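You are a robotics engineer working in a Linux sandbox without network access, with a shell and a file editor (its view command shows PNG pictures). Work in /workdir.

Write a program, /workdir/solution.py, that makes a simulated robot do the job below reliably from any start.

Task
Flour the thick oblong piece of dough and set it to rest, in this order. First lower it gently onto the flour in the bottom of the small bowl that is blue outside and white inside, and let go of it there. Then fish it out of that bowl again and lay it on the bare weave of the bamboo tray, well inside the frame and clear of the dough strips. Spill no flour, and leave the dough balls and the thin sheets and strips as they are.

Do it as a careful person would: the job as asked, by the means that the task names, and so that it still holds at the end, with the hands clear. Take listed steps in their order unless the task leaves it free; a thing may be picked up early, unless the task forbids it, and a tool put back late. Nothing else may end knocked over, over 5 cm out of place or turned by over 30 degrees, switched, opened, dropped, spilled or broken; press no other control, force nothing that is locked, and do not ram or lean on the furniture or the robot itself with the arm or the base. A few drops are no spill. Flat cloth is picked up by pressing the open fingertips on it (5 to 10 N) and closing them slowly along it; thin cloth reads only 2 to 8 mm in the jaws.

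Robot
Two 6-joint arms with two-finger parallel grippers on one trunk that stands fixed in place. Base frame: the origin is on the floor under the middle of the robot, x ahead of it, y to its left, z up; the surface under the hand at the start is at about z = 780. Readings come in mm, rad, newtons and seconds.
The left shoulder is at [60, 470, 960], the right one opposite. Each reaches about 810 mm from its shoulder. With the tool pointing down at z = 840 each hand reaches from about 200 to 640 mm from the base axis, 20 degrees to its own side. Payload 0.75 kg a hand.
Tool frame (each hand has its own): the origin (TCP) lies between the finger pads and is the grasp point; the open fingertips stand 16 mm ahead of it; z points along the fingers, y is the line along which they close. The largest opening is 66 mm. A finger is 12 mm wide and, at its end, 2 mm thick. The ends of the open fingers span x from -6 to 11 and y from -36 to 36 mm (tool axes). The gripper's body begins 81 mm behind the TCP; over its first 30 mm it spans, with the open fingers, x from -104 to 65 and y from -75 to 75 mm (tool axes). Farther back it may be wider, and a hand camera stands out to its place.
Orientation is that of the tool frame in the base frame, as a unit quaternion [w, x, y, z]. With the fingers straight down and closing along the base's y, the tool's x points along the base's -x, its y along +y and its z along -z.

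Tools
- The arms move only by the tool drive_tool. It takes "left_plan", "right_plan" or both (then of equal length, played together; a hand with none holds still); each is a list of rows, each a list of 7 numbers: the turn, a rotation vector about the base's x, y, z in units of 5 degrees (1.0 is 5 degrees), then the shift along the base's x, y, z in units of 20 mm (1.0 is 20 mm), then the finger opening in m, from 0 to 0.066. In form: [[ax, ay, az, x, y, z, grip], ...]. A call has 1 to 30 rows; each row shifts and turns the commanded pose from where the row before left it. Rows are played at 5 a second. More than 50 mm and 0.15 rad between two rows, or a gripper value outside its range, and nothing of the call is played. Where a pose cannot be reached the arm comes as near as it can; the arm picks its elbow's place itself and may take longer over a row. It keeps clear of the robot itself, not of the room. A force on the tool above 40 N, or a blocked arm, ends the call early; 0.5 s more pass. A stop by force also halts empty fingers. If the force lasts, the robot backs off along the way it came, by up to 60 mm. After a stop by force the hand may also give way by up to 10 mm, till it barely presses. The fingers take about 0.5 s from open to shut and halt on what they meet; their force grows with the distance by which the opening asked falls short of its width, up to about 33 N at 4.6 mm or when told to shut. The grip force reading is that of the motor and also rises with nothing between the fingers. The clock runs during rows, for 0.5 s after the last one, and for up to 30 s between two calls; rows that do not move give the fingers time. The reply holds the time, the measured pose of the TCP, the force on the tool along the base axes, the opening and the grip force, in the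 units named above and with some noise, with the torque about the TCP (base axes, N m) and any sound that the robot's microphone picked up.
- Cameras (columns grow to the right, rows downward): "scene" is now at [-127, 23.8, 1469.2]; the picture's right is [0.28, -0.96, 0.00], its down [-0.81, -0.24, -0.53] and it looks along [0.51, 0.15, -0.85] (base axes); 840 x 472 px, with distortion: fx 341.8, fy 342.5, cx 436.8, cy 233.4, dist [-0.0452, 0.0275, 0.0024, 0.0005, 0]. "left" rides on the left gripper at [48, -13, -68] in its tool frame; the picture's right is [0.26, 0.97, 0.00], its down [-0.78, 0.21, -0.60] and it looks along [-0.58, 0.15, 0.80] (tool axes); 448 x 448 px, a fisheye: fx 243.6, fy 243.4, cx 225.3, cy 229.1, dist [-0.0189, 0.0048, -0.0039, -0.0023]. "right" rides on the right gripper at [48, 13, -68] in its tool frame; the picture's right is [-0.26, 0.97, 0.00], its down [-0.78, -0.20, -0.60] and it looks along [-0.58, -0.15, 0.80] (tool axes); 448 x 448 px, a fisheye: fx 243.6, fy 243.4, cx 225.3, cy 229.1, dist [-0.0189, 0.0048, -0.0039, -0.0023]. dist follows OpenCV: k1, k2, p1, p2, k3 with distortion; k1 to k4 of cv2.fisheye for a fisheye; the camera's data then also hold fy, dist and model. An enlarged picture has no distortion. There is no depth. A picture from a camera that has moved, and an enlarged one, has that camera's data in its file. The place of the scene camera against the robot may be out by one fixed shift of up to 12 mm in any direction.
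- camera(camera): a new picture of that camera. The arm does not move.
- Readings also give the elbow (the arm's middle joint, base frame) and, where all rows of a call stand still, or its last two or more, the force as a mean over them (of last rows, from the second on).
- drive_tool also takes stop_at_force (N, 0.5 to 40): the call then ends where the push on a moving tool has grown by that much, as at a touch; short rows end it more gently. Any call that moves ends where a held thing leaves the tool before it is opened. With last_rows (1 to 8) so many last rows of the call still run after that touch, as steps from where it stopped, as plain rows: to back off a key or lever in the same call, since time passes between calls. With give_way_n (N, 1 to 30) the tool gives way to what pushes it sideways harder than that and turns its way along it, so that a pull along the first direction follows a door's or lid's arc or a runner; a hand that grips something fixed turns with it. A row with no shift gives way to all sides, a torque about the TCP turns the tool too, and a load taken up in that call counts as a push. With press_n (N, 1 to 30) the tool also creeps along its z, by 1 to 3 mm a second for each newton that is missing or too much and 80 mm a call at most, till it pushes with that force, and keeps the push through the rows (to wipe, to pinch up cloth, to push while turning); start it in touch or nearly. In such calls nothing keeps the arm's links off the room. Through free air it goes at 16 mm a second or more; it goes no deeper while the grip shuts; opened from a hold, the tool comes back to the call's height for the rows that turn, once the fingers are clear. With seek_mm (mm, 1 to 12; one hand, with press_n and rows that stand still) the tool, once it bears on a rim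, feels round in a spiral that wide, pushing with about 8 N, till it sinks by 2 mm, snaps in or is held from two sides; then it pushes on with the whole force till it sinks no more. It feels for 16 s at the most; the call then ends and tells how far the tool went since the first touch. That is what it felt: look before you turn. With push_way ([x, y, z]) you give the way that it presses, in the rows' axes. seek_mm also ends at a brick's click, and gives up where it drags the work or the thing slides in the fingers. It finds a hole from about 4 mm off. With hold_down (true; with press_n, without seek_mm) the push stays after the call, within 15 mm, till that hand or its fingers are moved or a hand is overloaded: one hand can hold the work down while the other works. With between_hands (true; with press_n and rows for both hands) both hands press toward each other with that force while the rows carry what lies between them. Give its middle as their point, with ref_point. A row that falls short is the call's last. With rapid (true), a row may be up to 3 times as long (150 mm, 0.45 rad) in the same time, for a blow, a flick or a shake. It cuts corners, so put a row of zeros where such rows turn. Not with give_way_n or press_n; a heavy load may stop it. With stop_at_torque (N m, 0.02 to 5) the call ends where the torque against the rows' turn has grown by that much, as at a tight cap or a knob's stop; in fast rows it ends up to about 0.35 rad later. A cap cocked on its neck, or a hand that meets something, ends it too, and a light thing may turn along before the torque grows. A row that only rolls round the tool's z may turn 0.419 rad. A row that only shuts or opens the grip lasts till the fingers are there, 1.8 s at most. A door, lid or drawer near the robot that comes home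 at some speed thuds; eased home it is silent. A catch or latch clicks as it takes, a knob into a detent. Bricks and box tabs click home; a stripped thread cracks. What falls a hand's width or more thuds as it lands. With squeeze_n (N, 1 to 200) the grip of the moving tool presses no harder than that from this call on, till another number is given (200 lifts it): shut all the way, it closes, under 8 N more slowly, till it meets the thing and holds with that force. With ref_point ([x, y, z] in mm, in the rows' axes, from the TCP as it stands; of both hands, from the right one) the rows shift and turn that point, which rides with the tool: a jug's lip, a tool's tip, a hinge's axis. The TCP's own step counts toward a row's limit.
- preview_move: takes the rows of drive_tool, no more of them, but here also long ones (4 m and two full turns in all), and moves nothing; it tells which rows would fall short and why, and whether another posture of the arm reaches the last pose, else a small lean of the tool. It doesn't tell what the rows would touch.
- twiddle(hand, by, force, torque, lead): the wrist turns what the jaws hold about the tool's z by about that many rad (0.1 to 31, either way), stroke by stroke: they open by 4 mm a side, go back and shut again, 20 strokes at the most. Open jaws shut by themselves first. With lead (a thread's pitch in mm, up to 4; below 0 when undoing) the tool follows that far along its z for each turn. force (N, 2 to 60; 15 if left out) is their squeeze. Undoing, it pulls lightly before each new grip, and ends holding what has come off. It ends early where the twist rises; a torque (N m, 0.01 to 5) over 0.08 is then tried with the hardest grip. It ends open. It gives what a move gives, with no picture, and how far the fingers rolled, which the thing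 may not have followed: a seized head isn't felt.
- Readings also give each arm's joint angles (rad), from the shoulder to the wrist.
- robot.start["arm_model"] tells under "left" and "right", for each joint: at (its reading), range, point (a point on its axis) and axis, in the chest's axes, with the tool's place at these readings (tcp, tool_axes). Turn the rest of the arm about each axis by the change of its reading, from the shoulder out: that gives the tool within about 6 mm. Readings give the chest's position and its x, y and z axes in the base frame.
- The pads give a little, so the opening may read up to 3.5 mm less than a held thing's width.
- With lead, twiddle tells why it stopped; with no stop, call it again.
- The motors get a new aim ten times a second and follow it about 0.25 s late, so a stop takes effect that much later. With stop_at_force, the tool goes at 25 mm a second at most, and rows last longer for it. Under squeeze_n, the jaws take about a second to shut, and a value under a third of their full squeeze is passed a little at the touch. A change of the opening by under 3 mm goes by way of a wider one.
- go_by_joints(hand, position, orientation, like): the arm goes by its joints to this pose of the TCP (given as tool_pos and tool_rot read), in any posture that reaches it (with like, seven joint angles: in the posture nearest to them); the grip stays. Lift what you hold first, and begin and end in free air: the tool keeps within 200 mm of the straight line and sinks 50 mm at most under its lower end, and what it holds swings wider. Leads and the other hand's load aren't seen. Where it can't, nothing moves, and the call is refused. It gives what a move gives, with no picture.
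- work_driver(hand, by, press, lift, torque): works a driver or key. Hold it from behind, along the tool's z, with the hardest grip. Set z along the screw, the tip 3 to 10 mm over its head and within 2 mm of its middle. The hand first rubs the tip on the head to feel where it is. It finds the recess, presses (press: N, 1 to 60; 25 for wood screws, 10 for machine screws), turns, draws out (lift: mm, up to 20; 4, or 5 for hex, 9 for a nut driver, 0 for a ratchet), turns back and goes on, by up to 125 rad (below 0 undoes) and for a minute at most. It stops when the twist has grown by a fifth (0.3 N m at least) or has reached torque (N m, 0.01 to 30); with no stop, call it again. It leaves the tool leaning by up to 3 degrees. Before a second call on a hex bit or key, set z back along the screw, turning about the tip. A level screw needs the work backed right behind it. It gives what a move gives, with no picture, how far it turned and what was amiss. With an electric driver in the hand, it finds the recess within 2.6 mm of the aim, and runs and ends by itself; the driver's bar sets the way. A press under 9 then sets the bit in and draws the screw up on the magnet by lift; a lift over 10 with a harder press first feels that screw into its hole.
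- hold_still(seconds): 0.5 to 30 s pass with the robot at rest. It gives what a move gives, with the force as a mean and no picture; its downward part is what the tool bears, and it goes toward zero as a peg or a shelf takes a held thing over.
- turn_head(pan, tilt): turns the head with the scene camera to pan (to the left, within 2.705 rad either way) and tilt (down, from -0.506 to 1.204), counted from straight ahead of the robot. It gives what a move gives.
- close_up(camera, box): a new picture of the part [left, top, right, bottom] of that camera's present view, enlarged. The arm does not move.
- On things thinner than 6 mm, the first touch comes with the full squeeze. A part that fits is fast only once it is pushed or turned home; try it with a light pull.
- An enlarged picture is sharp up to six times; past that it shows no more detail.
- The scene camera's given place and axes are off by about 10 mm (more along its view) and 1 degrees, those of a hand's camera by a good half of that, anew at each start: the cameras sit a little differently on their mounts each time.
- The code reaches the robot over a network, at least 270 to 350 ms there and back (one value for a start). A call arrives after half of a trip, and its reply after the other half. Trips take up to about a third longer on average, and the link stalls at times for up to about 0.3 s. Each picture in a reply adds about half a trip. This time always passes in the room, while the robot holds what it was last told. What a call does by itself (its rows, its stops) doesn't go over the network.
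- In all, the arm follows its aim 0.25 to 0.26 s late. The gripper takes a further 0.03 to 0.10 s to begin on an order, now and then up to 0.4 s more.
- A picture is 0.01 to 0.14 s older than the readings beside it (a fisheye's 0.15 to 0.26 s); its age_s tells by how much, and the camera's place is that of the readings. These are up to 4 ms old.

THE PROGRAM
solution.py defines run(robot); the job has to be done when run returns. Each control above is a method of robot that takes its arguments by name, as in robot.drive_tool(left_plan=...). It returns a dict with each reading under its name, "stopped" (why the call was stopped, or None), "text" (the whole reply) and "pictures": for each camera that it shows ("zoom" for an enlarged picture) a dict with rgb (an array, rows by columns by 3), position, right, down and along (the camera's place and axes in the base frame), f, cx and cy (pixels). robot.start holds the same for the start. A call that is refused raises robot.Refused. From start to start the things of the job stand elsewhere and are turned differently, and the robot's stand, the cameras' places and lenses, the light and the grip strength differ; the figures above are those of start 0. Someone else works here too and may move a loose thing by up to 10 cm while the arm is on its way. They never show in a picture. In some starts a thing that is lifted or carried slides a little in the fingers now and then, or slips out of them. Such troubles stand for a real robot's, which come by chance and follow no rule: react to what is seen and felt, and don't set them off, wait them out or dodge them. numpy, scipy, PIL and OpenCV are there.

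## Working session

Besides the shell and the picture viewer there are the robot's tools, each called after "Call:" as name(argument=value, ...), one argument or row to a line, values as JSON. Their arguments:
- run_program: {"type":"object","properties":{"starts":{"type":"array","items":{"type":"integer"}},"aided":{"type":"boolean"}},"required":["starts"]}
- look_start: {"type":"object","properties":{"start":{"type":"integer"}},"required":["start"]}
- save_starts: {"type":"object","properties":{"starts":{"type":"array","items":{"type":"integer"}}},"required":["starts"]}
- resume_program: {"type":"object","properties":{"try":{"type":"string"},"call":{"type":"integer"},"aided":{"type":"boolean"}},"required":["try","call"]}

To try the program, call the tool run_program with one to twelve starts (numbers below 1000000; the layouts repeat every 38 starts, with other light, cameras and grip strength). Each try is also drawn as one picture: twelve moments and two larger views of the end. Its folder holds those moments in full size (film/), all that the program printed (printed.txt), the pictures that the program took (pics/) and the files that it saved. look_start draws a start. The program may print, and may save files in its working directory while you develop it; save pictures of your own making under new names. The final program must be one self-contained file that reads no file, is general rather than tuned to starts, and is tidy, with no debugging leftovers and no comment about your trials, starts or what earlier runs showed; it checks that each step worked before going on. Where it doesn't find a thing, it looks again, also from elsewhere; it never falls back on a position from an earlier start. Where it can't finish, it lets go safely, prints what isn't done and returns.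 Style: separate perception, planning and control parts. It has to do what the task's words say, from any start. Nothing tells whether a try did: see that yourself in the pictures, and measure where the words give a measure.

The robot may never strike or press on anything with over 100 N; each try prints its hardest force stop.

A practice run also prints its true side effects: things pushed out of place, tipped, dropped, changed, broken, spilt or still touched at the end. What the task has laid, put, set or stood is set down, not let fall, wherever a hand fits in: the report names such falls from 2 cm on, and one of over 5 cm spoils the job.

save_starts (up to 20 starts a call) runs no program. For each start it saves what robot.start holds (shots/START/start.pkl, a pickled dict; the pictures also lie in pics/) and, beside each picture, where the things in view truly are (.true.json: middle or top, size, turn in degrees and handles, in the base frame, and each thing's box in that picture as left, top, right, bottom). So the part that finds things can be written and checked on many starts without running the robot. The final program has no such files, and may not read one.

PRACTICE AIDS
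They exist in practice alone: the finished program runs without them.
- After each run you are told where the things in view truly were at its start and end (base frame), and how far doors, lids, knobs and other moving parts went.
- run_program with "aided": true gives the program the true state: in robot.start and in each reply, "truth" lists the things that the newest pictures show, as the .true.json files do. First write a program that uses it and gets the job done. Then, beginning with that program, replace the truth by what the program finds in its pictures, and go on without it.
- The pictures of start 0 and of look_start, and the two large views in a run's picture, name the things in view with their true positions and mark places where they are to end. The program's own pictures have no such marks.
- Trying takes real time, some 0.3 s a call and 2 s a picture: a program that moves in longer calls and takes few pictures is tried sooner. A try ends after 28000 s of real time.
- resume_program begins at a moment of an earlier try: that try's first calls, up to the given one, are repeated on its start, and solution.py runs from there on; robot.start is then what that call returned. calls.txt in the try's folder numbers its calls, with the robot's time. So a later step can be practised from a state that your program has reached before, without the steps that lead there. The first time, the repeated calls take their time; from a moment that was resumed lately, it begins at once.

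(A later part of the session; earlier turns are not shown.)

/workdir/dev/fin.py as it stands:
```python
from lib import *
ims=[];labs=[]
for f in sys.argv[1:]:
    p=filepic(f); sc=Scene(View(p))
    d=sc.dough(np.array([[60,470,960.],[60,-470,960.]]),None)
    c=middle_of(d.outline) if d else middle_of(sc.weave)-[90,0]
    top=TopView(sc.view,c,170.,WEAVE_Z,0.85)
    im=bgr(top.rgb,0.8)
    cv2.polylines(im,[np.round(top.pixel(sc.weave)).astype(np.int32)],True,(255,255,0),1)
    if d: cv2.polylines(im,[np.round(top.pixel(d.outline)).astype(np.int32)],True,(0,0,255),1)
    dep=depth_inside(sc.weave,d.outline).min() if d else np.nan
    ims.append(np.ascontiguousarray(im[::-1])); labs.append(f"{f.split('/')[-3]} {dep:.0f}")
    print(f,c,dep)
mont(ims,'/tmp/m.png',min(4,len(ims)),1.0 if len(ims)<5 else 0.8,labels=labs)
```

Call:
run_program(
  starts=[1038,1039,1040,1041,1042,1043,1044,1045,1046,1047,1048,1049],
)

```text
start 1038: the program ran to its end; ended at 199 s after 104 calls; force stops 0; side effects: none; picture: runs/142_start1038/film.png
truly, at the start (base frame, mm): flattened dough piece middle [477.0, -215.0, 784.0]; cereal bowl middle [365.0, 30.0, 814.0], turned -132.0 degrees; bamboo tray middle [740.0, 459.0, 796.0], turned 95.0 degrees; dough lump middle [666.0, 74.0, 827.0]; floury dough bowl middle [658.0, 58.0, 827.0], turned -90.0 degrees; rested dough strip middle [605.0, 474.0, 791.0], its own corners [[685.0, 465.0, 790.0], [683.0, 492.0, 791.0], [525.0, 482.0, 791.0], [527.0, 455.0, 791.0]], 100% lying open
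truly, at the end (base frame, mm): flattened dough piece middle [640.0, 373.0, 797.0]; cereal bowl middle [365.0, 30.0, 814.0], turned -132.0 degrees; bamboo tray middle [740.0, 459.0, 796.0], turned 95.0 degrees; pasta machine crank middle [553.0, -495.0, 871.0], turned to -0.0 degrees (shut 0.0, open 360.0); left wide noodle roller middle [613.0, -600.0, 887.0], turned to 0.0 degrees (shut 0.0, open 360.0); right wide noodle roller middle [612.0, -617.0, 887.0], turned to 0.0 degrees (shut 0.0, open 360.0); left fine noodle roller middle [611.0, -635.0, 887.0], turned to 0.0 degrees (shut 0.0, open 360.0); plain roller middle [616.0, -548.0, 880.0], turned to -0.0 degrees (shut 0.0, open 360.0); right fine noodle roller middle [610.0, -652.0, 887.0], turned to 0.0 degrees (shut 0.0, open 360.0); rested dough strip middle [594.0, 549.0, 791.0], its own corners [[670.0, 542.0, 790.0], [667.0, 568.0, 790.0], [519.0, 556.0, 790.0], [521.0, 530.0, 790.0]], 100% lying open; rested dough strip middle [602.0, 588.0, 791.0], its own corners [[686.0, 577.0, 791.0], [684.0, 606.0, 791.0], [518.0, 598.0, 790.0], [520.0, 569.0, 791.0]], 100% lying open; rested dough strip middle [612.0, 512.0, 791.0], its own corners [[702.0, 506.0, 790.0], [699.0, 536.0, 791.0], [523.0, 518.0, 791.0], [526.0, 488.0, 791.0]], 100% lying open; rested dough strip middle [605.0, 474.0, 791.0], its own corners [[685.0, 465.0, 790.0], [683.0, 492.0, 791.0], [525.0, 482.0, 791.0], [527.0, 455.0, 791.0]], 100% lying open
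truly, parts that move: pasta machine crank turns from 0 (shut) to 360 (open) degrees: -0 at the start, -0 to -0 on the way, -0 at the end; right wide noodle roller turns from 0 (shut) to 360 (open) degrees: 0 at the start, 0 to 0 on the way, 0 at the end; plain roller turns from 0 (shut) to 360 (open) degrees: -0 at the start, -0 to -0 on the way, -0 at the end; right fine noodle roller turns from 0 (shut) to 360 (open) degrees: 0 at the start, 0 to 0 on the way, 0 at the end; left wide noodle roller turns from 0 (shut) to 360 (open) degrees: 0 at the start, 0 to 0 on the way, 0 at the end; left fine noodle roller turns from 0 (shut) to 360 (open) degrees: 0 at the start, 0 to 0 on the way, 0 at the end
Done: the floured dough rests on the tray's bare weave.

start 1039: the program ran to its end; ended at 298 s after 163 calls; force stops 4, the hardest at 40 N; side effects: none; picture: runs/142_start1039/film.png
truly, at the start (base frame, mm): flattened dough piece middle [477.0, -265.0, 784.0]; cereal bowl middle [412.0, -47.0, 814.0], turned 131.0 degrees; bamboo tray middle [780.0, 373.0, 796.0], turned -90.0 degrees; floury dough bowl middle [658.0, 8.0, 827.0], turned -90.0 degrees; dough lump middle [666.0, 24.0, 827.0]; purple spatula middle [572.0, -346.0, 784.0], turned -151.0 degrees
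truly, at the end (base frame, mm): flattened dough piece middle [686.0, 457.0, 797.0]; cereal bowl middle [412.0, -47.0, 814.0], turned 131.0 degrees; bamboo tray middle [780.0, 373.0, 796.0], turned -90.0 degrees; pasta machine crank middle [553.0, -545.0, 871.0], turned to -0.0 degrees (shut 0.0, open 360.0); plain roller middle [616.0, -598.0, 880.0], turned to -0.0 degrees (shut 0.0, open 360.0); left wide noodle roller middle [613.0, -649.0, 887.0], turned to 0.0 degrees (shut 0.0, open 360.0); right wide noodle roller middle [612.0, -666.0, 887.0], turned to 0.0 degrees (shut 0.0, open 360.0); left fine noodle roller middle [611.0, -685.0, 887.0], turned to 0.0 degrees (shut 0.0, open 360.0); right fine noodle roller middle [610.0, -702.0, 887.0], turned to 0.0 degrees (shut 0.0, open 360.0)
truly, parts that move: pasta machine crank turns from 0 (shut) to 360 (open) degrees: -0 at the start, -0 to -0 on the way, -0 at the end; plain roller turns from 0 (shut) to 360 (open) degrees: -0 at the start, -0 to -0 on the way, -0 at the end; left wide noodle roller turns from 0 (shut) to 360 (open) degrees: 0 at the start, 0 to 0 on the way, 0 at the end; right wide noodle roller turns from 0 (shut) to 360 (open) degrees: 0 at the start, 0 to 0 on the way, 0 at the end; right fine noodle roller turns from 0 (shut) to 360 (open) degrees: 0 at the start, 0 to 0 on the way, 0 at the end; thickness dial turns from 0 (shut) to 270 (open) degrees: 45 at the start, 45 to 45 on the way, 45 at the end; kitchen scale tare button slides from 0 (shut) to 2 (open) mm: -0 at the start, -0 to -0 on the way, -0 at the end; left fine noodle roller turns from 0 (shut) to 360 (open) degrees: 0 at the start, 0 to 0 on the way, 0 at the end
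Looking again, since the bowl's rim does not show alike from all sides.
Looking again, since the right arm stopped in row 6 (right hand): the force on the tool passed its limit at 40 N (the readings are from after the stop); the commanded pose is now the measured one.
Looking again, since the right arm stopped in row 7 (right hand): the force on the tool passed its limit at 40 N (the readings are from after the stop); the commanded pose is now the measured one.
Done: the floured dough rests on the tray's bare weave.

start 1040: the program ran to its end; ended at 257 s after 134 calls; force stops 0; side effects: none; picture: runs/142_start1040/film.png
truly, at the start (base frame, mm): flattened dough piece middle [427.0, -265.0, 784.0]; cereal bowl middle [361.0, -108.0, 814.0], turned 54.0 degrees; bamboo tray middle [730.0, 373.0, 796.0], turned -90.0 degrees; dough lump middle [616.0, 24.0, 827.0]; floury dough bowl middle [608.0, 8.0, 827.0], turned -90.0 degrees; purple spatula middle [522.0, -346.0, 784.0], turned -151.0 degrees
truly, at the end (base frame, mm): flattened dough piece middle [655.0, 417.0, 798.0]; cereal bowl middle [361.0, -108.0, 814.0], turned 54.0 degrees; bamboo tray middle [730.0, 373.0, 796.0], turned -90.0 degrees; pasta machine crank middle [503.0, -545.0, 871.0], turned to -0.0 degrees (shut 0.0, open 360.0); plain roller middle [566.0, -598.0, 880.0], turned to -0.0 degrees (shut 0.0, open 360.0); left wide noodle roller middle [563.0, -649.0, 887.0], turned to 0.0 degrees (shut 0.0, open 360.0); right wide noodle roller middle [562.0, -666.0, 887.0], turned to 0.0 degrees (shut 0.0, open 360.0); left fine noodle roller middle [561.0, -685.0, 887.0], turned to 0.0 degrees (shut 0.0, open 360.0); right fine noodle roller middle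 [560.0, -702.0, 887.0], turned to 0.0 degrees (shut 0.0, open 360.0); thickness dial middle [668.0, -586.0, 880.0], turned to 45.0 degrees (shut 0.0, open 270.0); purple spatula middle [522.0, -346.0, 784.0], turned -151.0 degrees
truly, parts that move: pasta machine crank turns from 0 (shut) to 360 (open) degrees: -0 at the start, -0 to -0 on the way, -0 at the end; plain roller turns from 0 (shut) to 360 (open) degrees: -0 at the start, -0 to -0 on the way, -0 at the end; right wide noodle roller turns from 0 (shut) to 360 (open) degrees: 0 at the start, 0 to 0 on the way, 0 at the end; right fine noodle roller turns from 0 (shut) to 360 (open) degrees: 0 at the start, 0 to 0 on the way, 0 at the end; left wide noodle roller turns from 0 (shut) to 360 (open) degrees: 0 at the start, 0 to 0 on the way, 0 at the end; thickness dial turns from 0 (shut) to 270 (open) degrees: 45 at the start, 45 to 45 on the way, 45 at the end; left fine noodle roller turns from 0 (shut) to 360 (open) degrees: 0 at the start, 0 to 0 on the way, 0 at the end
Done: the floured dough rests on the tray's bare weave.

start 1041: the program ran to its end; ended at 202 s after 106 calls; force stops 0; side effects: none; picture: runs/142_start1041/film.png
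truly, at the start (base frame, mm): flattened dough piece middle [477.0, -215.0, 784.0]; cereal bowl middle [392.0, -64.0, 814.0], turned 149.0 degrees; bamboo tray middle [783.0, 412.0, 796.0], turned -89.0 degrees
truly, at the end (base frame, mm): flattened dough piece middle [685.0, 482.0, 799.0]; cereal bowl middle [392.0, -64.0, 814.0], turned 149.0 degrees; bamboo tray middle [783.0, 412.0, 796.0], turned -89.0 degrees; pasta machine crank middle [553.0, -495.0, 871.0], turned to -0.0 degrees (shut 0.0, open 360.0); left wide noodle roller middle [613.0, -599.0, 887.0], turned to 0.0 degrees (shut 0.0, open 360.0); right wide noodle roller middle [612.0, -616.0, 887.0], turned to 0.0 degrees (shut 0.0, open 360.0); plain roller middle [616.0, -548.0, 880.0], turned to -0.0 degrees (shut 0.0, open 360.0); left fine noodle roller middle [611.0, -635.0, 887.0], turned to 0.0 degrees (shut 0.0, open 360.0); right fine noodle roller middle [610.0, -652.0, 887.0], turned to 0.0 degrees (shut 0.0, open 360.0)
truly, parts that move: pasta machine crank turns from 0 (shut) to 360 (open) degrees: -0 at the start, -0 to -0 on the way, -0 at the end; left wide noodle roller turns from 0 (shut) to 360 (open) degrees: 0 at the start, 0 to 0 on the way, 0 at the end; right wide noodle roller turns from 0 (shut) to 360 (open) degrees: 0 at the start, 0 to 0 on the way, 0 at the end; plain roller turns from 0 (shut) to 360 (open) degrees: -0 at the start, -0 to -0 on the way, -0 at the end; right fine noodle roller turns from 0 (shut) to 360 (open) degrees: 0 at the start, 0 to 0 on the way, 0 at the end; thickness dial turns from 0 (shut) to 270 (open) degrees: 45 at the start, 45 to 45 on the way, 45 at the end; left fine noodle roller turns from 0 (shut) to 360 (open) degrees: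 0 at the start, 0 to 0 on the way, 0 at the end
Done: the floured dough rests on the tray's bare weave.

start 1042: the program ran to its end; ended at 199 s after 106 calls; force stops 0; side effects: none; picture: runs/142_start1042/film.png
truly, at the start (base frame, mm): flattened dough piece middle [427.0, -215.0, 784.0]; cereal bowl middle [323.0, -62.0, 814.0], turned 36.0 degrees; bamboo tray middle [730.0, 422.0, 796.0], turned -90.0 degrees; floury dough bowl middle [608.0, 58.0, 827.0], turned -90.0 degrees; dough lump middle [616.0, 74.0, 827.0]; purple spatula middle [522.0, -296.0, 784.0], turned -151.0 degrees
truly, at the end (base frame, mm): flattened dough piece middle [666.0, 460.0, 798.0]; cereal bowl middle [323.0, -62.0, 814.0], turned 36.0 degrees; bamboo tray middle [730.0, 422.0, 796.0], turned -90.0 degrees; pasta machine crank middle [503.0, -495.0, 871.0], turned to -0.0 degrees (shut 0.0, open 360.0); left wide noodle roller middle [563.0, -600.0, 887.0], turned to 0.0 degrees (shut 0.0, open 360.0); right wide noodle roller middle [562.0, -617.0, 887.0], turned to 0.0 degrees (shut 0.0, open 360.0); plain roller middle [566.0, -548.0, 880.0], turned to -0.0 degrees (shut 0.0, open 360.0); left fine noodle roller middle [561.0, -635.0, 887.0], turned to 0.0 degrees (shut 0.0, open 360.0); right fine noodle roller middle [560.0, -652.0, 887.0], turned to 0.0 degrees (shut 0.0, open 360.0); thickness dial middle [668.0, -536.0, 880.0], turned to 45.0 degrees (shut 0.0, open 270.0)
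truly, parts that move: pasta machine crank turns from 0 (shut) to 360 (open) degrees: -0 at the start, -0 to -0 on the way, -0 at the end; left wide noodle roller turns from 0 (shut) to 360 (open) degrees: 0 at the start, 0 to 0 on the way, 0 at the end; right wide noodle roller turns from 0 (shut) to 360 (open) degrees: 0 at the start, 0 to 0 on the way, 0 at the end; plain roller turns from 0 (shut) to 360 (open) degrees: -0 at the start, -0 to -0 on the way, -0 at the end; right fine noodle roller turns from 0 (shut) to 360 (open) degrees: 0 at the start, 0 to 0 on the way, 0 at the end; left fine noodle roller turns from 0 (shut) to 360 (open) degrees: 0 at the start, 0 to 0 on the way, 0 at the end; thickness dial turns from 0 (shut) to 270 (open) degrees: 45 at the start, 45 to 45 on the way, 45 at the end
Done: the floured dough rests on the tray's bare weave.

start 1043: the program ran to its end; ended at 201 s after 105 calls; force stops 0; side effects: none; picture: runs/142_start1043/film.png
truly, at the start (base frame, mm): flattened dough piece middle [477.0, -215.0, 784.0]; cereal bowl middle [345.0, 71.0, 814.0], turned 139.0 degrees; bamboo tray middle [780.0, 423.0, 796.0], turned -90.0 degrees; purple spatula middle [572.0, -296.0, 784.0], turned -151.0 degrees; floury dough bowl middle [658.0, 58.0, 827.0], turned -90.0 degrees; dough lump middle [666.0, 74.0, 827.0]
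truly, at the end (base frame, mm): flattened dough piece middle [698.0, 477.0, 797.0]; cereal bowl middle [345.0, 71.0, 814.0], turned 139.0 degrees; bamboo tray middle [780.0, 423.0, 796.0], turned -90.0 degrees; pasta machine crank middle [553.0, -495.0, 871.0], turned to -0.0 degrees (shut 0.0, open 360.0); left wide noodle roller middle [613.0, -599.0, 887.0], turned to 0.0 degrees (shut 0.0, open 360.0); right wide noodle roller middle [612.0, -616.0, 887.0], turned to 0.0 degrees (shut 0.0, open 360.0); left fine noodle roller middle [611.0, -635.0, 887.0], turned to 0.0 degrees (shut 0.0, open 360.0); plain roller middle [616.0, -548.0, 880.0], turned to -0.0 degrees (shut 0.0, open 360.0); right fine noodle roller middle [610.0, -652.0, 887.0], turned to 0.0 degrees (shut 0.0, open 360.0)
truly, parts that move: pasta machine crank turns from 0 (shut) to 360 (open) degrees: -0 at the start, -0 to -0 on the way, -0 at the end; plain roller turns from 0 (shut) to 360 (open) degrees: -0 at the start, -0 to -0 on the way, -0 at the end; right fine noodle roller turns from 0 (shut) to 360 (open) degrees: 0 at the start, 0 to 0 on the way, 0 at the end; left wide noodle roller turns from 0 (shut) to 360 (open) degrees: 0 at the start, 0 to 0 on the way, 0 at the end; right wide noodle roller turns from 0 (shut) to 360 (open) degrees: 0 at the start, 0 to 0 on the way, 0 at the end; thickness dial turns from 0 (shut) to 270 (open) degrees: 45 at the start, 45 to 45 on the way, 45 at the end; left fine noodle roller turns from 0 (shut) to 360 (open) degrees: 0 at the start, 0 to 0 on the way, 0 at the end
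Done: the floured dough rests on the tray's bare weave.

start 1044: the program ran to its end; ended at 203 s after 105 calls; force stops 0; side effects: none; picture: runs/142_start1044/film.png
truly, at the start (base frame, mm): flattened dough piece middle [427.0, -215.0, 784.0]; cereal bowl middle [284.0, 14.0, 814.0], turned -42.0 degrees; bamboo tray middle [730.0, 423.0, 796.0], turned -90.0 degrees; dough lump middle [616.0, 74.0, 827.0]; floury dough bowl middle [608.0, 58.0, 827.0], turned -90.0 degrees; purple spatula middle [522.0, -296.0, 784.0], turned -151.0 degrees
truly, at the end (base frame, mm): flattened dough piece middle [684.0, 488.0, 797.0]; cereal bowl middle [284.0, 14.0, 814.0], turned -42.0 degrees; bamboo tray middle [730.0, 423.0, 796.0], turned -90.0 degrees; pasta machine crank middle [503.0, -495.0, 871.0], turned to -0.0 degrees (shut 0.0, open 360.0); left wide noodle roller middle [563.0, -599.0, 887.0], turned to 0.0 degrees (shut 0.0, open 360.0); right wide noodle roller middle [562.0, -616.0, 887.0], turned to 0.0 degrees (shut 0.0, open 360.0); plain roller middle [566.0, -548.0, 880.0], turned to -0.0 degrees (shut 0.0, open 360.0); left fine noodle roller middle [561.0, -635.0, 887.0], turned to 0.0 degrees (shut 0.0, open 360.0); right fine noodle roller middle [560.0, -652.0, 887.0], turned to 0.0 degrees (shut 0.0, open 360.0); thickness dial middle [668.0, -536.0, 880.0], turned to 45.0 degrees (shut 0.0, open 270.0)
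truly, parts that move: pasta machine crank turns from 0 (shut) to 360 (open) degrees: -0 at the start, -0 to -0 on the way, -0 at the end; left wide noodle roller turns from 0 (shut) to 360 (open) degrees: 0 at the start, 0 to 0 on the way, 0 at the end; right wide noodle roller turns from 0 (shut) to 360 (open) degrees: 0 at the start, 0 to 0 on the way, 0 at the end; plain roller turns from 0 (shut) to 360 (open) degrees: -0 at the start, -0 to -0 on the way, -0 at the end; thickness dial turns from 0 (shut) to 270 (open) degrees: 45 at the start, 45 to 45 on the way, 45 at the end; left fine noodle roller turns from 0 (shut) to 360 (open) degrees: 0 at the start, 0 to 0 on the way, 0 at the end; right fine noodle roller turns from 0 (shut) to 360 (open) degrees: 0 at the start, 0 to 0 on the way, 0 at the end; kitchen scale tare button slides from 0 (shut) to 2 (open) mm: -0 at the start, -0 to -0 on the way, -0 at the end
Done: the floured dough rests on the tray's bare weave.

start 1045: the program ran to its end; ended at 248 s after 143 calls; force stops 0; side effects: none; picture: runs/142_start1045/film.png
truly, at the start (base frame, mm): flattened dough piece middle [477.0, -265.0, 784.0]; cereal bowl middle [436.0, -109.0, 814.0], turned -1.0 degrees; bamboo tray middle [780.0, 373.0, 796.0], turned -90.0 degrees; floury dough bowl middle [658.0, 8.0, 827.0], turned -90.0 degrees; dough lump middle [666.0, 24.0, 827.0]
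truly, at the end (base frame, mm): flattened dough piece middle [670.0, 448.0, 798.0]; cereal bowl middle [436.0, -109.0, 814.0], turned -1.0 degrees; bamboo tray middle [780.0, 372.0, 796.0], turned -90.0 degrees; pasta machine crank middle [553.0, -545.0, 871.0], turned to -0.0 degrees (shut 0.0, open 360.0); plain roller middle [616.0, -598.0, 880.0], turned to -0.0 degrees (shut 0.0, open 360.0); left wide noodle roller middle [613.0, -649.0, 887.0], turned to 0.0 degrees (shut 0.0, open 360.0); right wide noodle roller middle [612.0, -666.0, 887.0], turned to 0.0 degrees (shut 0.0, open 360.0); left fine noodle roller middle [611.0, -685.0, 887.0], turned to 0.0 degrees (shut 0.0, open 360.0); right fine noodle roller middle [610.0, -702.0, 887.0], turned to 0.0 degrees (shut 0.0, open 360.0)
truly, parts that move: pasta machine crank turns from 0 (shut) to 360 (open) degrees: -0 at the start, -0 to -0 on the way, -0 at the end; plain roller turns from 0 (shut) to 360 (open) degrees: -0 at the start, -0 to -0 on the way, -0 at the end; right wide noodle roller turns from 0 (shut) to 360 (open) degrees: 0 at the start, 0 to 0 on the way, 0 at the end; right fine noodle roller turns from 0 (shut) to 360 (open) degrees: 0 at the start, 0 to 0 on the way, 0 at the end; left wide noodle roller turns from 0 (shut) to 360 (open) degrees: 0 at the start, 0 to 0 on the way, 0 at the end; thickness dial turns from 0 (shut) to 270 (open) degrees: 45 at the start, 45 to 45 on the way, 45 at the end; kitchen scale tare button slides from 0 (shut) to 2 (open) mm: -0 at the start, -0 to -0 on the way, -0 at the end; left fine noodle roller turns from 0 (shut) to 360 (open) degrees: 0 at the start, 0 to 0 on the way, 0 at the end
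Done: the floured dough rests on the tray's bare weave.

start 1046: the program ran to its end; ended at 199 s after 106 calls; force stops 0; side effects: none; picture: runs/142_start1046/film.png
truly, at the start (base frame, mm): flattened dough piece middle [427.0, -215.0, 784.0]; cereal bowl middle [301.0, 7.0, 814.0], turned -88.0 degrees; bamboo tray middle [745.0, 433.0, 796.0], turned 95.0 degrees; purple spatula middle [522.0, -296.0, 784.0], turned -151.0 degrees; floury dough bowl middle [608.0, 58.0, 827.0], turned -90.0 degrees; dough lump middle [616.0, 74.0, 827.0]
truly, at the end (base frame, mm): flattened dough piece middle [646.0, 341.0, 798.0]; cereal bowl middle [301.0, 7.0, 814.0], turned -88.0 degrees; bamboo tray middle [745.0, 433.0, 796.0], turned 95.0 degrees; pasta machine crank middle [503.0, -495.0, 871.0], turned to -0.0 degrees (shut 0.0, open 360.0); left wide noodle roller middle [563.0, -599.0, 887.0], turned to 0.0 degrees (shut 0.0, open 360.0); right wide noodle roller middle [562.0, -616.0, 887.0], turned to 0.0 degrees (shut 0.0, open 360.0); plain roller middle [566.0, -548.0, 880.0], turned to -0.0 degrees (shut 0.0, open 360.0); left fine noodle roller middle [561.0, -635.0, 887.0], turned to 0.0 degrees (shut 0.0, open 360.0); right fine noodle roller middle [560.0, -652.0, 887.0], turned to 0.0 degrees (shut 0.0, open 360.0); thickness dial middle [668.0, -536.0, 880.0], turned to 45.0 degrees (shut 0.0, open 270.0); rested dough strip middle [599.0, 524.0, 791.0], its own corners [[675.0, 516.0, 790.0], [672.0, 542.0, 790.0], [524.0, 530.0, 790.0], [527.0, 505.0, 790.0]], 100% lying open; rested dough strip middle [607.0, 562.0, 791.0], its own corners [[691.0, 551.0, 791.0], [689.0, 580.0, 791.0], [523.0, 573.0, 790.0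], [525.0, 544.0, 791.0]], 100% lying open; rested dough strip middle [618.0, 487.0, 791.0], its own corners [[707.0, 480.0, 790.0], [704.0, 511.0, 791.0], [528.0, 493.0, 791.0], [531.0, 462.0, 791.0]], 100% lying open; rested dough strip middle [610.0, 448.0, 791.0], its own corners [[690.0, 439.0, 790.0], [688.0, 466.0, 791.0], [530.0, 456.0, 791.0], [532.0, 430.0, 791.0]], 100% lying open
truly, parts that move: pasta machine crank turns from 0 (shut) to 360 (open) degrees: -0 at the start, -0 to -0 on the way, -0 at the end; right wide noodle roller turns from 0 (shut) to 360 (open) degrees: 0 at the start, 0 to 0 on the way, 0 at the end; plain roller turns from 0 (shut) to 360 (open) degrees: -0 at the start, -0 to -0 on the way, -0 at the end; left fine noodle roller turns from 0 (shut) to 360 (open) degrees: 0 at the start, 0 to 0 on the way, 0 at the end; thickness dial turns from 0 (shut) to 270 (open) degrees: 45 at the start, 45 to 45 on the way, 45 at the end; left wide noodle roller turns from 0 (shut) to 360 (open) degrees: 0 at the start, 0 to 0 on the way, 0 at the end; right fine noodle roller turns from 0 (shut) to 360 (open) degrees: 0 at the start, 0 to 0 on the way, 0 at the end
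Done: the floured dough rests on the tray's bare weave.

start 1047: the program ran to its end; ended at 200 s after 101 calls; force stops 0; side effects: none; picture: runs/142_start1047/film.png
truly, at the start (base frame, mm): flattened dough piece middle [427.0, -215.0, 784.0]; cereal bowl middle [285.0, -27.0, 814.0], turned -70.0 degrees; bamboo tray middle [700.0, 452.0, 796.0], turned 92.0 degrees; floury dough bowl middle [608.0, 58.0, 827.0], turned -90.0 degrees; dough lump middle [616.0, 74.0, 827.0]; purple spatula middle [522.0, -296.0, 784.0], turned -151.0 degrees
truly, at the end (base frame, mm): flattened dough piece middle [599.0, 368.0, 798.0]; cereal bowl middle [285.0, -27.0, 814.0], turned -70.0 degrees; bamboo tray middle [700.0, 452.0, 796.0], turned 92.0 degrees; pasta machine crank middle [503.0, -495.0, 871.0], turned to -0.0 degrees (shut 0.0, open 360.0); left wide noodle roller middle [563.0, -599.0, 887.0], turned to 0.0 degrees (shut 0.0, open 360.0); right wide noodle roller middle [562.0, -616.0, 887.0], turned to 0.0 degrees (shut 0.0, open 360.0); plain roller middle [566.0, -548.0, 880.0], turned to -0.0 degrees (shut 0.0, open 360.0); left fine noodle roller middle [561.0, -635.0, 887.0], turned to 0.0 degrees (shut 0.0, open 360.0); right fine noodle roller middle [560.0, -652.0, 887.0], turned to 0.0 degrees (shut 0.0, open 360.0); rested dough strip middle [559.0, 550.0, 791.0], its own corners [[634.0, 539.0, 790.0], [633.0, 564.0, 790.0], [484.0, 560.0, 790.0], [485.0, 534.0, 790.0]], 100% lying open; rested dough strip middle [569.0, 588.0, 791.0], its own corners [[652.0, 573.0, 791.0], [651.0, 602.0, 791.0], [486.0, 602.0, 790.0], [486.0, 573.0, 791.0]], 100% lying open; rested dough strip middle [566.0, 474.0, 791.0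], its own corners [[645.0, 461.0, 790.0], [644.0, 488.0, 791.0], [486.0, 486.0, 791.0], [487.0, 459.0, 791.0]], 100% lying open; rested dough strip middle [575.0, 512.0, 791.0], its own corners [[665.0, 501.0, 790.0], [663.0, 532.0, 791.0], [486.0, 523.0, 791.0], [488.0, 492.0, 791.0]], 100% lying open; thickness dial middle [668.0, -536.0, 880.0], turned to 45.0 degrees (shut 0.0, open 270.0)
truly, parts that move: pasta machine crank turns from 0 (shut) to 360 (open) degrees: -0 at the start, -0 to -0 on the way, -0 at the end; right wide noodle roller turns from 0 (shut) to 360 (open) degrees: 0 at the start, 0 to 0 on the way, 0 at the end; plain roller turns from 0 (shut) to 360 (open) degrees: -0 at the start, -0 to -0 on the way, -0 at the end; left wide noodle roller turns from 0 (shut) to 360 (open) degrees: 0 at the start, 0 to 0 on the way, 0 at the end; right fine noodle roller turns from 0 (shut) to 360 (open) degrees: 0 at the start, 0 to 0 on the way, 0 at the end; thickness dial turns from 0 (shut) to 270 (open) degrees: 45 at the start, 45 to 45 on the way, 45 at the end; left fine noodle roller turns from 0 (shut) to 360 (open) degrees: 0 at the start, 0 to 0 on the way, 0 at the end
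Done: the floured dough rests on the tray's bare weave.

start 1048: the program ran to its end; ended at 200 s after 108 calls; force stops 0; side effects: none; picture: runs/142_start1048/film.png
truly, at the start (base frame, mm): flattened dough piece middle [427.0, -215.0, 784.0]; cereal bowl middle [277.0, 59.0, 814.0], turned 2.0 degrees; bamboo tray middle [731.0, 456.0, 796.0], turned 86.0 degrees; floury dough bowl middle [608.0, 58.0, 827.0], turned -90.0 degrees; dough lump middle [616.0, 74.0, 827.0]; purple spatula middle [522.0, -296.0, 784.0], turned -151.0 degrees
truly, at the end (base frame, mm): flattened dough piece middle [623.0, 385.0, 798.0]; cereal bowl middle [277.0, 59.0, 814.0], turned 3.0 degrees; bamboo tray middle [731.0, 456.0, 796.0], turned 86.0 degrees; pasta machine crank middle [503.0, -495.0, 871.0], turned to -0.0 degrees (shut 0.0, open 360.0); left wide noodle roller middle [563.0, -599.0, 887.0], turned to 0.0 degrees (shut 0.0, open 360.0); right wide noodle roller middle [562.0, -616.0, 887.0], turned to 0.0 degrees (shut 0.0, open 360.0); left fine noodle roller middle [561.0, -635.0, 887.0], turned to 0.0 degrees (shut 0.0, open 360.0); plain roller middle [566.0, -548.0, 880.0], turned to -0.0 degrees (shut 0.0, open 360.0); right fine noodle roller middle [560.0, -652.0, 887.0], turned to 0.0 degrees (shut 0.0, open 360.0); rested dough strip middle [601.0, 567.0, 791.0], its own corners [[674.0, 549.0, 790.0], [675.0, 575.0, 790.0], [527.0, 585.0, 790.0], [526.0, 560.0, 790.0]], 100% lying open; thickness dial middle [668.0, -536.0, 880.0], turned to 45.0 degrees (shut 0.0, open 270.0); rested dough strip middle [600.0, 491.0, 791.0], its own corners [[677.0, 471.0, 790.0], [679.0, 497.0, 791.0], [522.0, 511.0, 791.0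], [520.0, 484.0, 791.0]], 100% lying open; rested dough strip middle [613.0, 528.0, 791.0], its own corners [[701.0, 508.0, 790.0], [702.0, 539.0, 791.0], [525.0, 548.0, 791.0], [524.0, 517.0, 791.0]], 100% lying open; rested dough strip middle [614.0, 605.0, 791.0], its own corners [[695.0, 581.0, 791.0], [698.0, 610.0, 791.0], [533.0, 627.0, 790.0], [530.0, 598.0, 791.0]], 100% lying open
truly, parts that move: pasta machine crank turns from 0 (shut) to 360 (open) degrees: -0 at the start, -0 to -0 on the way, -0 at the end; left fine noodle roller turns from 0 (shut) to 360 (open) degrees: 0 at the start, 0 to 0 on the way, 0 at the end; plain roller turns from 0 (shut) to 360 (open) degrees: -0 at the start, -0 to -0 on the way, -0 at the end; left wide noodle roller turns from 0 (shut) to 360 (open) degrees: 0 at the start, 0 to 0 on the way, 0 at the end; right wide noodle roller turns from 0 (shut) to 360 (open) degrees: 0 at the start, 0 to 0 on the way, 0 at the end; right fine noodle roller turns from 0 (shut) to 360 (open) degrees: 0 at the start, 0 to 0 on the way, 0 at the end; thickness dial turns from 0 (shut) to 270 (open) degrees: 45 at the start, 45 to 45 on the way, 45 at the end
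Done: the floured dough rests on the tray's bare weave.

start 1049: the program ran to its end; ended at 206 s after 105 calls; force stops 0; side effects: none; picture: runs/142_start1049/film.png
truly, at the start (base frame, mm): flattened dough piece middle [427.0, -215.0, 784.0]; cereal bowl middle [310.0, -8.0, 814.0], turned -112.0 degrees; bamboo tray middle [719.0, 419.0, 796.0], turned -87.0 degrees; floury dough bowl middle [608.0, 58.0, 827.0], turned -90.0 degrees; dough lump middle [616.0, 74.0, 827.0]
truly, at the end (base frame, mm): flattened dough piece middle [652.0, 445.0, 797.0]; cereal bowl middle [310.0, -8.0, 814.0], turned -112.0 degrees; bamboo tray middle [719.0, 419.0, 796.0], turned -87.0 degrees; pasta machine crank middle [503.0, -495.0, 871.0], turned to -0.0 degrees (shut 0.0, open 360.0); left wide noodle roller middle [563.0, -600.0, 887.0], turned to 0.0 degrees (shut 0.0, open 360.0); right wide noodle roller middle [562.0, -617.0, 887.0], turned to 0.0 degrees (shut 0.0, open 360.0); plain roller middle [566.0, -548.0, 880.0], turned to -0.0 degrees (shut 0.0, open 360.0); left fine noodle roller middle [561.0, -635.0, 887.0], turned to 0.0 degrees (shut 0.0, open 360.0); right fine noodle roller middle [560.0, -652.0, 887.0], turned to 0.0 degrees (shut 0.0, open 360.0); thickness dial middle [668.0, -536.0, 880.0], turned to 45.0 degrees (shut 0.0, open 270.0)
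truly, parts that move: pasta machine crank turns from 0 (shut) to 360 (open) degrees: -0 at the start, -0 to -0 on the way, -0 at the end; plain roller turns from 0 (shut) to 360 (open) degrees: -0 at the start, -0 to -0 on the way, -0 at the end; left wide noodle roller turns from 0 (shut) to 360 (open) degrees: 0 at the start, 0 to 0 on the way, 0 at the end; right wide noodle roller turns from 0 (shut) to 360 (open) degrees: 0 at the start, 0 to 0 on the way, 0 at the end; right fine noodle roller turns from 0 (shut) to 360 (open) degrees: 0 at the start, 0 to 0 on the way, 0 at the end; thickness dial turns from 0 (shut) to 270 (open) degrees: 45 at the start, 45 to 45 on the way, 45 at the end; left fine noodle roller turns from 0 (shut) to 360 (open) degrees: 0 at the start, 0 to 0 on the way, 0 at the end
Done: the floured dough rests on the tray's bare weave.
```

```bash
cd /workdir && cut -c1-200 runs/142_start1039/calls.txt | sed -n 1,170p
```

```text
1 3.0 s drive_tool
2 6.2 s drive_tool
3 7.6 s turn_head
4 7.9 s camera
5 8.4 s close_up
6 13.1 s drive_tool
7 13.4 s camera
8 17.1 s drive_tool
9 17.4 s camera
10 21.9 s drive_tool
11 22.2 s camera
12 25.7 s drive_tool
13 26.0 s camera
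14 35.0 s drive_tool
15 38.7 s drive_tool
16 39.0 s close_up
17 43.9 s drive_tool
18 44.2 s camera
19 47.3 s drive_tool
20 47.6 s camera
21 51.8 s drive_tool
22 52.2 s camera
23 55.8 s drive_tool
24 56.1 s camera
25 63.7 s drive_tool
26 64.7 s drive_tool
27 68.3 s drive_tool
28 68.6 s close_up
29 73.5 s drive_tool
30 73.8 s camera
31 75.6 s drive_tool
32 76.0 s camera
33 78.0 s drive_tool
34 78.3 s camera
35 79.8 s drive_tool
36 80.2 s camera
37 81.9 s drive_tool
38 82.2 s camera
39 84.0 s drive_tool
40 85.5 s drive_tool
41 85.8 s camera
42 87.6 s drive_tool
43 88.7 s drive_tool
44 89.7 s drive_tool
45 90.7 s drive_tool
46 92.8 s drive_tool
47 94.1 s hold_still
48 95.1 s drive_tool
49 97.8 s drive_tool
50 101.8 s drive_tool
51 102.2 s close_up
52 106.8 s drive_tool
53 107.2 s camera
54 108.8 s drive_tool
55 109.2 s camera
56 111.2 s drive_tool
57 111.6 s camera
58 113.3 s drive_tool
59 113.6 s camera
60 115.4 s drive_tool
61 116.8 s drive_tool
62 117.8 s drive_tool
63 118.9 s drive_tool
64 119.9 s drive_tool
65 122.0 s drive_tool
66 123.4 s hold_still
67 129.2 s drive_tool
68 131.8 s drive_tool
69 136.1 s drive_tool
70 136.4 s close_up
71 140.9 s drive_tool
72 141.2 s camera
73 142.9 s drive_tool
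74 143.2 s camera
75 145.3 s drive_tool
76 145.7 s camera
77 147.5 s drive_tool
78 147.8 s camera
79 149.6 s drive_tool
80 151.0 s drive_tool
81 152.0 s drive_tool
82 153.0 s drive_tool
83 154.1 s drive_tool
84 157.9 s drive_tool
85 159.6 s drive_tool
86 161.3 s drive_tool
87 162.7 s hold_still
88 164.1 s drive_tool
89 166.1 s drive_tool
90 169.3 s drive_tool
91 173.2 s drive_tool
92 173.5 s camera
93 174.7 s drive_tool
94 175.0 s camera
95 176.6 s drive_tool
96 176.9 s camera
97 178.8 s drive_tool
98 180.4 s drive_tool
99 181.7 s drive_tool
100 182.9 s drive_tool
101 184.1 s drive_tool
102 185.1 s drive_tool
103 187.7 s drive_tool
104 190.6 s drive_tool
105 192.1 s drive_tool
106 197.1 s drive_tool
107 197.4 s close_up
108 202.7 s drive_tool
109 203.0 s camera
110 206.1 s drive_tool
111 206.4 s camera
112 210.6 s drive_tool
113 210.9 s camera
114 214.1 s drive_tool
115 214.4 s camera
116 219.5 s drive_tool
117 220.7 s drive_tool
118 224.7 s drive_tool
119 225.0 s close_up
120 229.0 s drive_tool
121 229.3 s camera
122 234.4 s drive_tool
123 234.8 s camera
124 235.3 s close_up
125 236.9 s drive_tool
126 237.3 s camera
127 237.8 s close_up
128 239.7 s drive_tool
129 241.6 s drive_tool
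130 242.8 s drive_tool
131 244.1 s drive_tool
132 245.2 s drive_tool
133 246.6 s drive_tool
134 247.6 s drive_tool
135 249.6 s drive_tool
136 251.2 s drive_tool
137 252.8 s drive_tool
138 254.5 s drive_tool
139 255.8 s hold_still
140 256.8 s drive_tool
141 257.8 s drive_tool
142 260.6 s drive_tool
143 261.9 s hold_still
144 263.4 s drive_tool
145 264.7 s hold_still
146 265.9 s drive_tool
147 267.6 s drive_tool
148 271.1 s drive_tool
149 274.6 s drive_tool
150 274.9 s close_up
151 277.1 s drive_tool
152 278.3 s drive_tool
153 279.6 s drive_tool
154 280.8 s drive_tool
155 282.0 s drive_tool
156 283.0 s drive_tool
157 284.1 s drive_tool
158 285.1 s drive_tool
159 289.4 s drive_tool
160 292.4 s drive_tool
161 294.0 s drive_tool
162 297.0 s drive_tool
163 297.5 s close_up
```

View /workdir/runs/142_start1039/film.png

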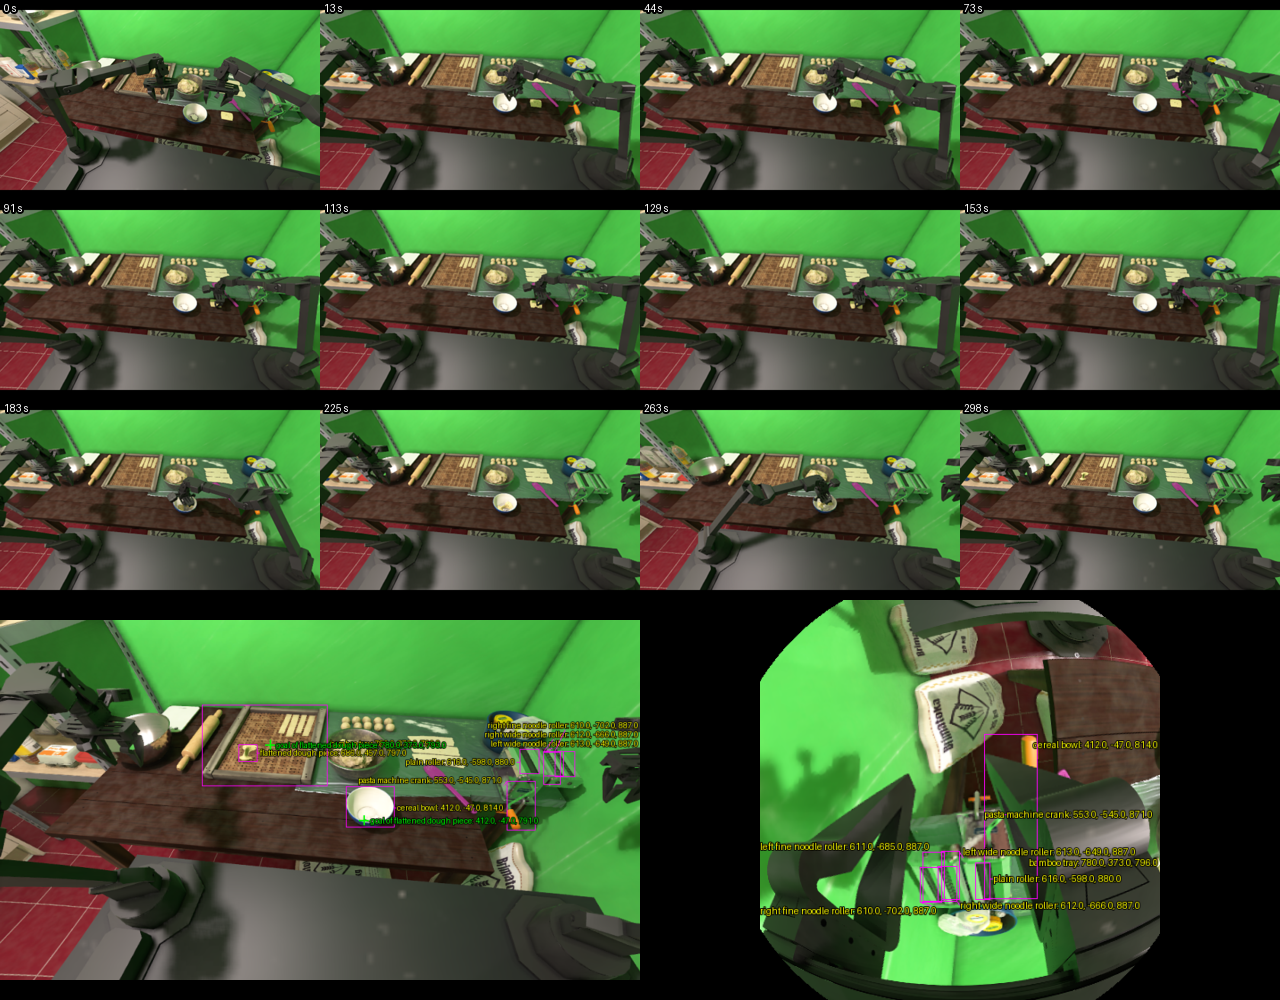

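```bash
cd /workdir/dev && python fin.py $(for d in ../runs/142_*; do ls $d/pics/*_zoom.png | tail -1; done) | awk '{print substr($1,9,14), $NF}'; cat wrap.py; cat build.sh
```

```text
142_start1038/ 49.47726750741192
142_start1039/ 62.0
142_start1040/ 82.0
142_start1041/ 63.41854484947537
142_start1042/ 78.71467461661771
142_start1043/ 72.0
142_start1044/ 82.02438661763951
142_start1045/ 52.0
142_start1046/ 42.0
142_start1047/ 44.23568698834187
142_start1048/ 45.94270788222958
142_start1049/ 70.22819946431775

# ---------------- dev wrapper ----------------
from copy import copy
import pickle, traceback, time as _time
np.set_printoptions(precision=1,suppress=True,linewidth=200)
_log=[]; _seen={}
_call=Link.call
def _c(self,name,**k):
    r=_call(self,name,**k); _log.append((name,k,r))
    if r.get('stopped'): print('   STOP',r['stopped'][:90])
    if 'ound' in r.get('text','') or 'thud' in r.get('text',''): print('   SOUND',[l for l in r['text'].split('\n') if 'ound' in l or 'thud' in l])
    if r.get('pictures'): print(f'[{len(_log)-1}] pic',list(r['pictures']))
    for t in r.get('truth') or []:
        if t['name'] in('flattened dough piece','cereal bowl','bamboo tray') and (t['name'] not in _seen or np.linalg.norm(np.array(t['centre'])-_seen[t['name']])>1.5):
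            _seen[t['name']]=np.array(t['centre']); print('      TRUE',t['name'],t['centre'],t.get('top_z',''))
    return r
Link.call=_c
_move=Arm.move
def _m(self,tips,axes,step=30.):
    q0=self._joints(); l0=self.lead.copy(); goal=list(self._path(tips,axes,step))[-1]
    try: _move(self,tips,axes,step)
    finally:
        q1=self._joints(); _log[-1][2]['dbg']=dict(side=self.side,q0=q0,l0=l0,q1=q1,l1=self.lead.copy(),qg=self.kinematics.inverse(*goal,q1))
        p,R=self.pose; h,t=split_axes(R)
        print(f'[{len(_log)-1}] t{self.link.readings["t"]:.0f}',self.side[0],p,'err',p-tips,'rot',np.degrees(rotation_vector(R@axes.T)),f'hd {np.degrees(h):.0f} lean {np.degrees(np.linalg.norm(t)):.0f}','F',self._reading('force').round(),'gap',self._reading('finger_gap'),self._reading('finger_force'))
Arm.move=_m
def _wrapf(name,fmt):
    f=globals()[name]
    def g(*a,**k):
        r=f(*a,**k); print('   ',name,fmt(r,a)); return r
    globals()[name]=g
_wrapf('plan_grasp',lambda r,a:f'{r.place} yaw {np.degrees(r.yaw):.0f} w {r.width:.1f} mid {middle_of(a[0][0])} area {cv2.contourArea(a[0][0].astype(np.float32)):.0f}')
_wrapf('fit_hand_error',lambda r,a:f'{np.degrees(r[0].tilt)} {r[0].lift[2]:.1f} bowl {r[1]} misfit {r[2]:.2f} mount {a[0].error}')
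_wrapf('see_bowl',lambda r,a:r)
def _wrapm(name):
    f=getattr(Arm,name)
    def g(self,*a,**k):
        f(self,*a,**k); print(f'[{len(_log)-1}] t{self.link.readings["t"]:.0f}',name,np.array(a,float),self.tips,'F',self._reading('force').round(),'gap',self._reading('finger_gap'),self._reading('finger_force'))
    setattr(Arm,name,g)
_wrapf('find_spot',lambda r,a:None if r is None else r-a[2]);_wrapm('pinch');_wrapm('sink');_wrapm('grip');_wrapm('let_go')
for _n in('tray_site','relay_site','detour','lies_as_before','site_at'): _wrapf(_n,lambda r,a:r)
_wrapf('yaw_for',lambda r,a:round(np.degrees(r)))
_fd=find_dough; _tops=[]
def find_dough(top,*a):
    r=_fd(top,*a); t=copy(top); t.rgb=np.clip(t.rgb+.5,0,255).astype(np.uint8); d=dict(t.__dict__); d.pop('xy'); _tops.append((len(_log)-1,d,a,r and r[0])); return r
_fb=find_dough_in_bowl
def find_dough_in_bowl(view,bowl):
    r=_fb(view,bowl); t=TopView(view,bowl,74.,802.,1.); t.rgb=np.clip(t.rgb+.5,0,255).astype(np.uint8); d=dict(t.__dict__); d.pop('xy'); _tops.append((len(_log)-1,d,'bowl',r and r[0])); return r
_view=Arm.view
def _v(self,shot,*a):
    shot.picture['dbg']=dict(mount=self.camera.error,err=np.r_[np.degrees(self.error.tilt),self.error.lift[2]],gap=shot.gap,loaded=shot.loaded); return _view(self,shot,*a)
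Arm.view=_v
_run=run
def run(robot):
    _log.append(('start',{},robot.start))
    try: _run(robot)
    except Exception: print(traceback.format_exc())
    finally:
        pickle.dump(_log,open('log.pkl','wb')); pickle.dump(_tops,open('tops.pkl','wb')); print('\n'*3000)
#!/bin/bash
cd /workdir
if [ "$1" = final ]; then cat src/*.py > solution.py; else cat src/*.py dev/wrap.py > solution.py; fi
python -c "import ast;ast.parse(open('/workdir/solution.py').read())" && wc -l solution.py
```

```bash
cd /workdir && dev/build.sh && cat dev/lg.py dev/seq.py | head -60
```

```text
1431 solution.py
import pickle,sys
L=pickle.load(open(f'/workdir/runs/{sys.argv[1]}/log.pkl','rb')); h=sys.argv[4]
for i in range(int(sys.argv[2]),int(sys.argv[3])):
    n,k,r=L[i]
    kk={a:(len(b),b[0][-1],b[-1][-1]) if 'plan' in a else b for a,b in k.items()}
    print(i,n,kk,r.get('t'),r.get(h+'_tool_pos'),r.get(h+'_finger_gap'),r.get(h+'_finger_force'),r.get('stopped'))
import sys,glob,pickle
for a in sys.argv[1:]:
  for d in sorted(glob.glob(f'/workdir/runs/{a}_*')):
    L=pickle.load(open(d+'/log.pkl','rb')); out=[]; side=None; n0=0
    for i,(n,k,r) in enumerate(L):
        if n=='drive_tool':
            s='left' if 'left_plan' in k else 'right'; P=k[s+'_plan']; g=P[-1][6]*1000
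            if abs(g-8.6)<.01 and len(P)==1: side=s; out.append(f'#{i}'); n0=0
            elif g>8.7: side=None
            mv=any(abs(x)>0 for row in P for x in row[:6])
        else: mv=False
        if side and side+'_finger_gap' in r:
            n0+=mv
            if n0<=5: out.append(('m' if mv else '')+f"{r[side+'_finger_gap']}/{r[side+'_finger_force']}"+('!' if r['stopped'] else ''))
    print(d[-3:],' '.join(out))
```

Call:
run_program(
  starts=[1039],
)

```text
start 1039: the program ran to its end; ended at 223 s after 120 calls; force stops 0; side effects: none; picture: runs/143_start1039/film.png
truly, at the start (base frame, mm): flattened dough piece middle [477.0, -265.0, 784.0]; cereal bowl middle [412.0, -47.0, 814.0], turned 131.0 degrees; bamboo tray middle [780.0, 373.0, 796.0], turned -90.0 degrees; floury dough bowl middle [658.0, 8.0, 827.0], turned -90.0 degrees; dough lump middle [666.0, 24.0, 827.0]; purple spatula middle [572.0, -346.0, 784.0], turned -151.0 degrees
truly, at the end (base frame, mm): flattened dough piece middle [681.0, 454.0, 797.0]; cereal bowl middle [412.0, -47.0, 814.0], turned 131.0 degrees; bamboo tray middle [780.0, 373.0, 796.0], turned -90.0 degrees; pasta machine crank middle [553.0, -545.0, 871.0], turned to -0.0 degrees (shut 0.0, open 360.0); plain roller middle [616.0, -598.0, 880.0], turned to -0.0 degrees (shut 0.0, open 360.0); left wide noodle roller middle [613.0, -649.0, 887.0], turned to 0.0 degrees (shut 0.0, open 360.0); right wide noodle roller middle [612.0, -666.0, 887.0], turned to 0.0 degrees (shut 0.0, open 360.0); left fine noodle roller middle [611.0, -685.0, 887.0], turned to 0.0 degrees (shut 0.0, open 360.0); right fine noodle roller middle [610.0, -702.0, 887.0], turned to 0.0 degrees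 (shut 0.0, open 360.0)
truly, parts that move: pasta machine crank turns from 0 (shut) to 360 (open) degrees: -0 at the start, -0 to -0 on the way, -0 at the end; plain roller turns from 0 (shut) to 360 (open) degrees: -0 at the start, -0 to -0 on the way, -0 at the end; left wide noodle roller turns from 0 (shut) to 360 (open) degrees: 0 at the start, 0 to 0 on the way, 0 at the end; right wide noodle roller turns from 0 (shut) to 360 (open) degrees: 0 at the start, 0 to 0 on the way, 0 at the end; right fine noodle roller turns from 0 (shut) to 360 (open) degrees: 0 at the start, 0 to 0 on the way, 0 at the end; thickness dial turns from 0 (shut) to 270 (open) degrees: 45 at the start, 45 to 45 on the way, 45 at the end; kitchen scale tare button slides from 0 (shut) to 2 (open) mm: -0 at the start, -0 to -0 on the way, -0 at the end; left fine noodle roller turns from 0 (shut) to 360 (open) degrees: 0 at the start, 0 to 0 on the way, 0 at the end
```

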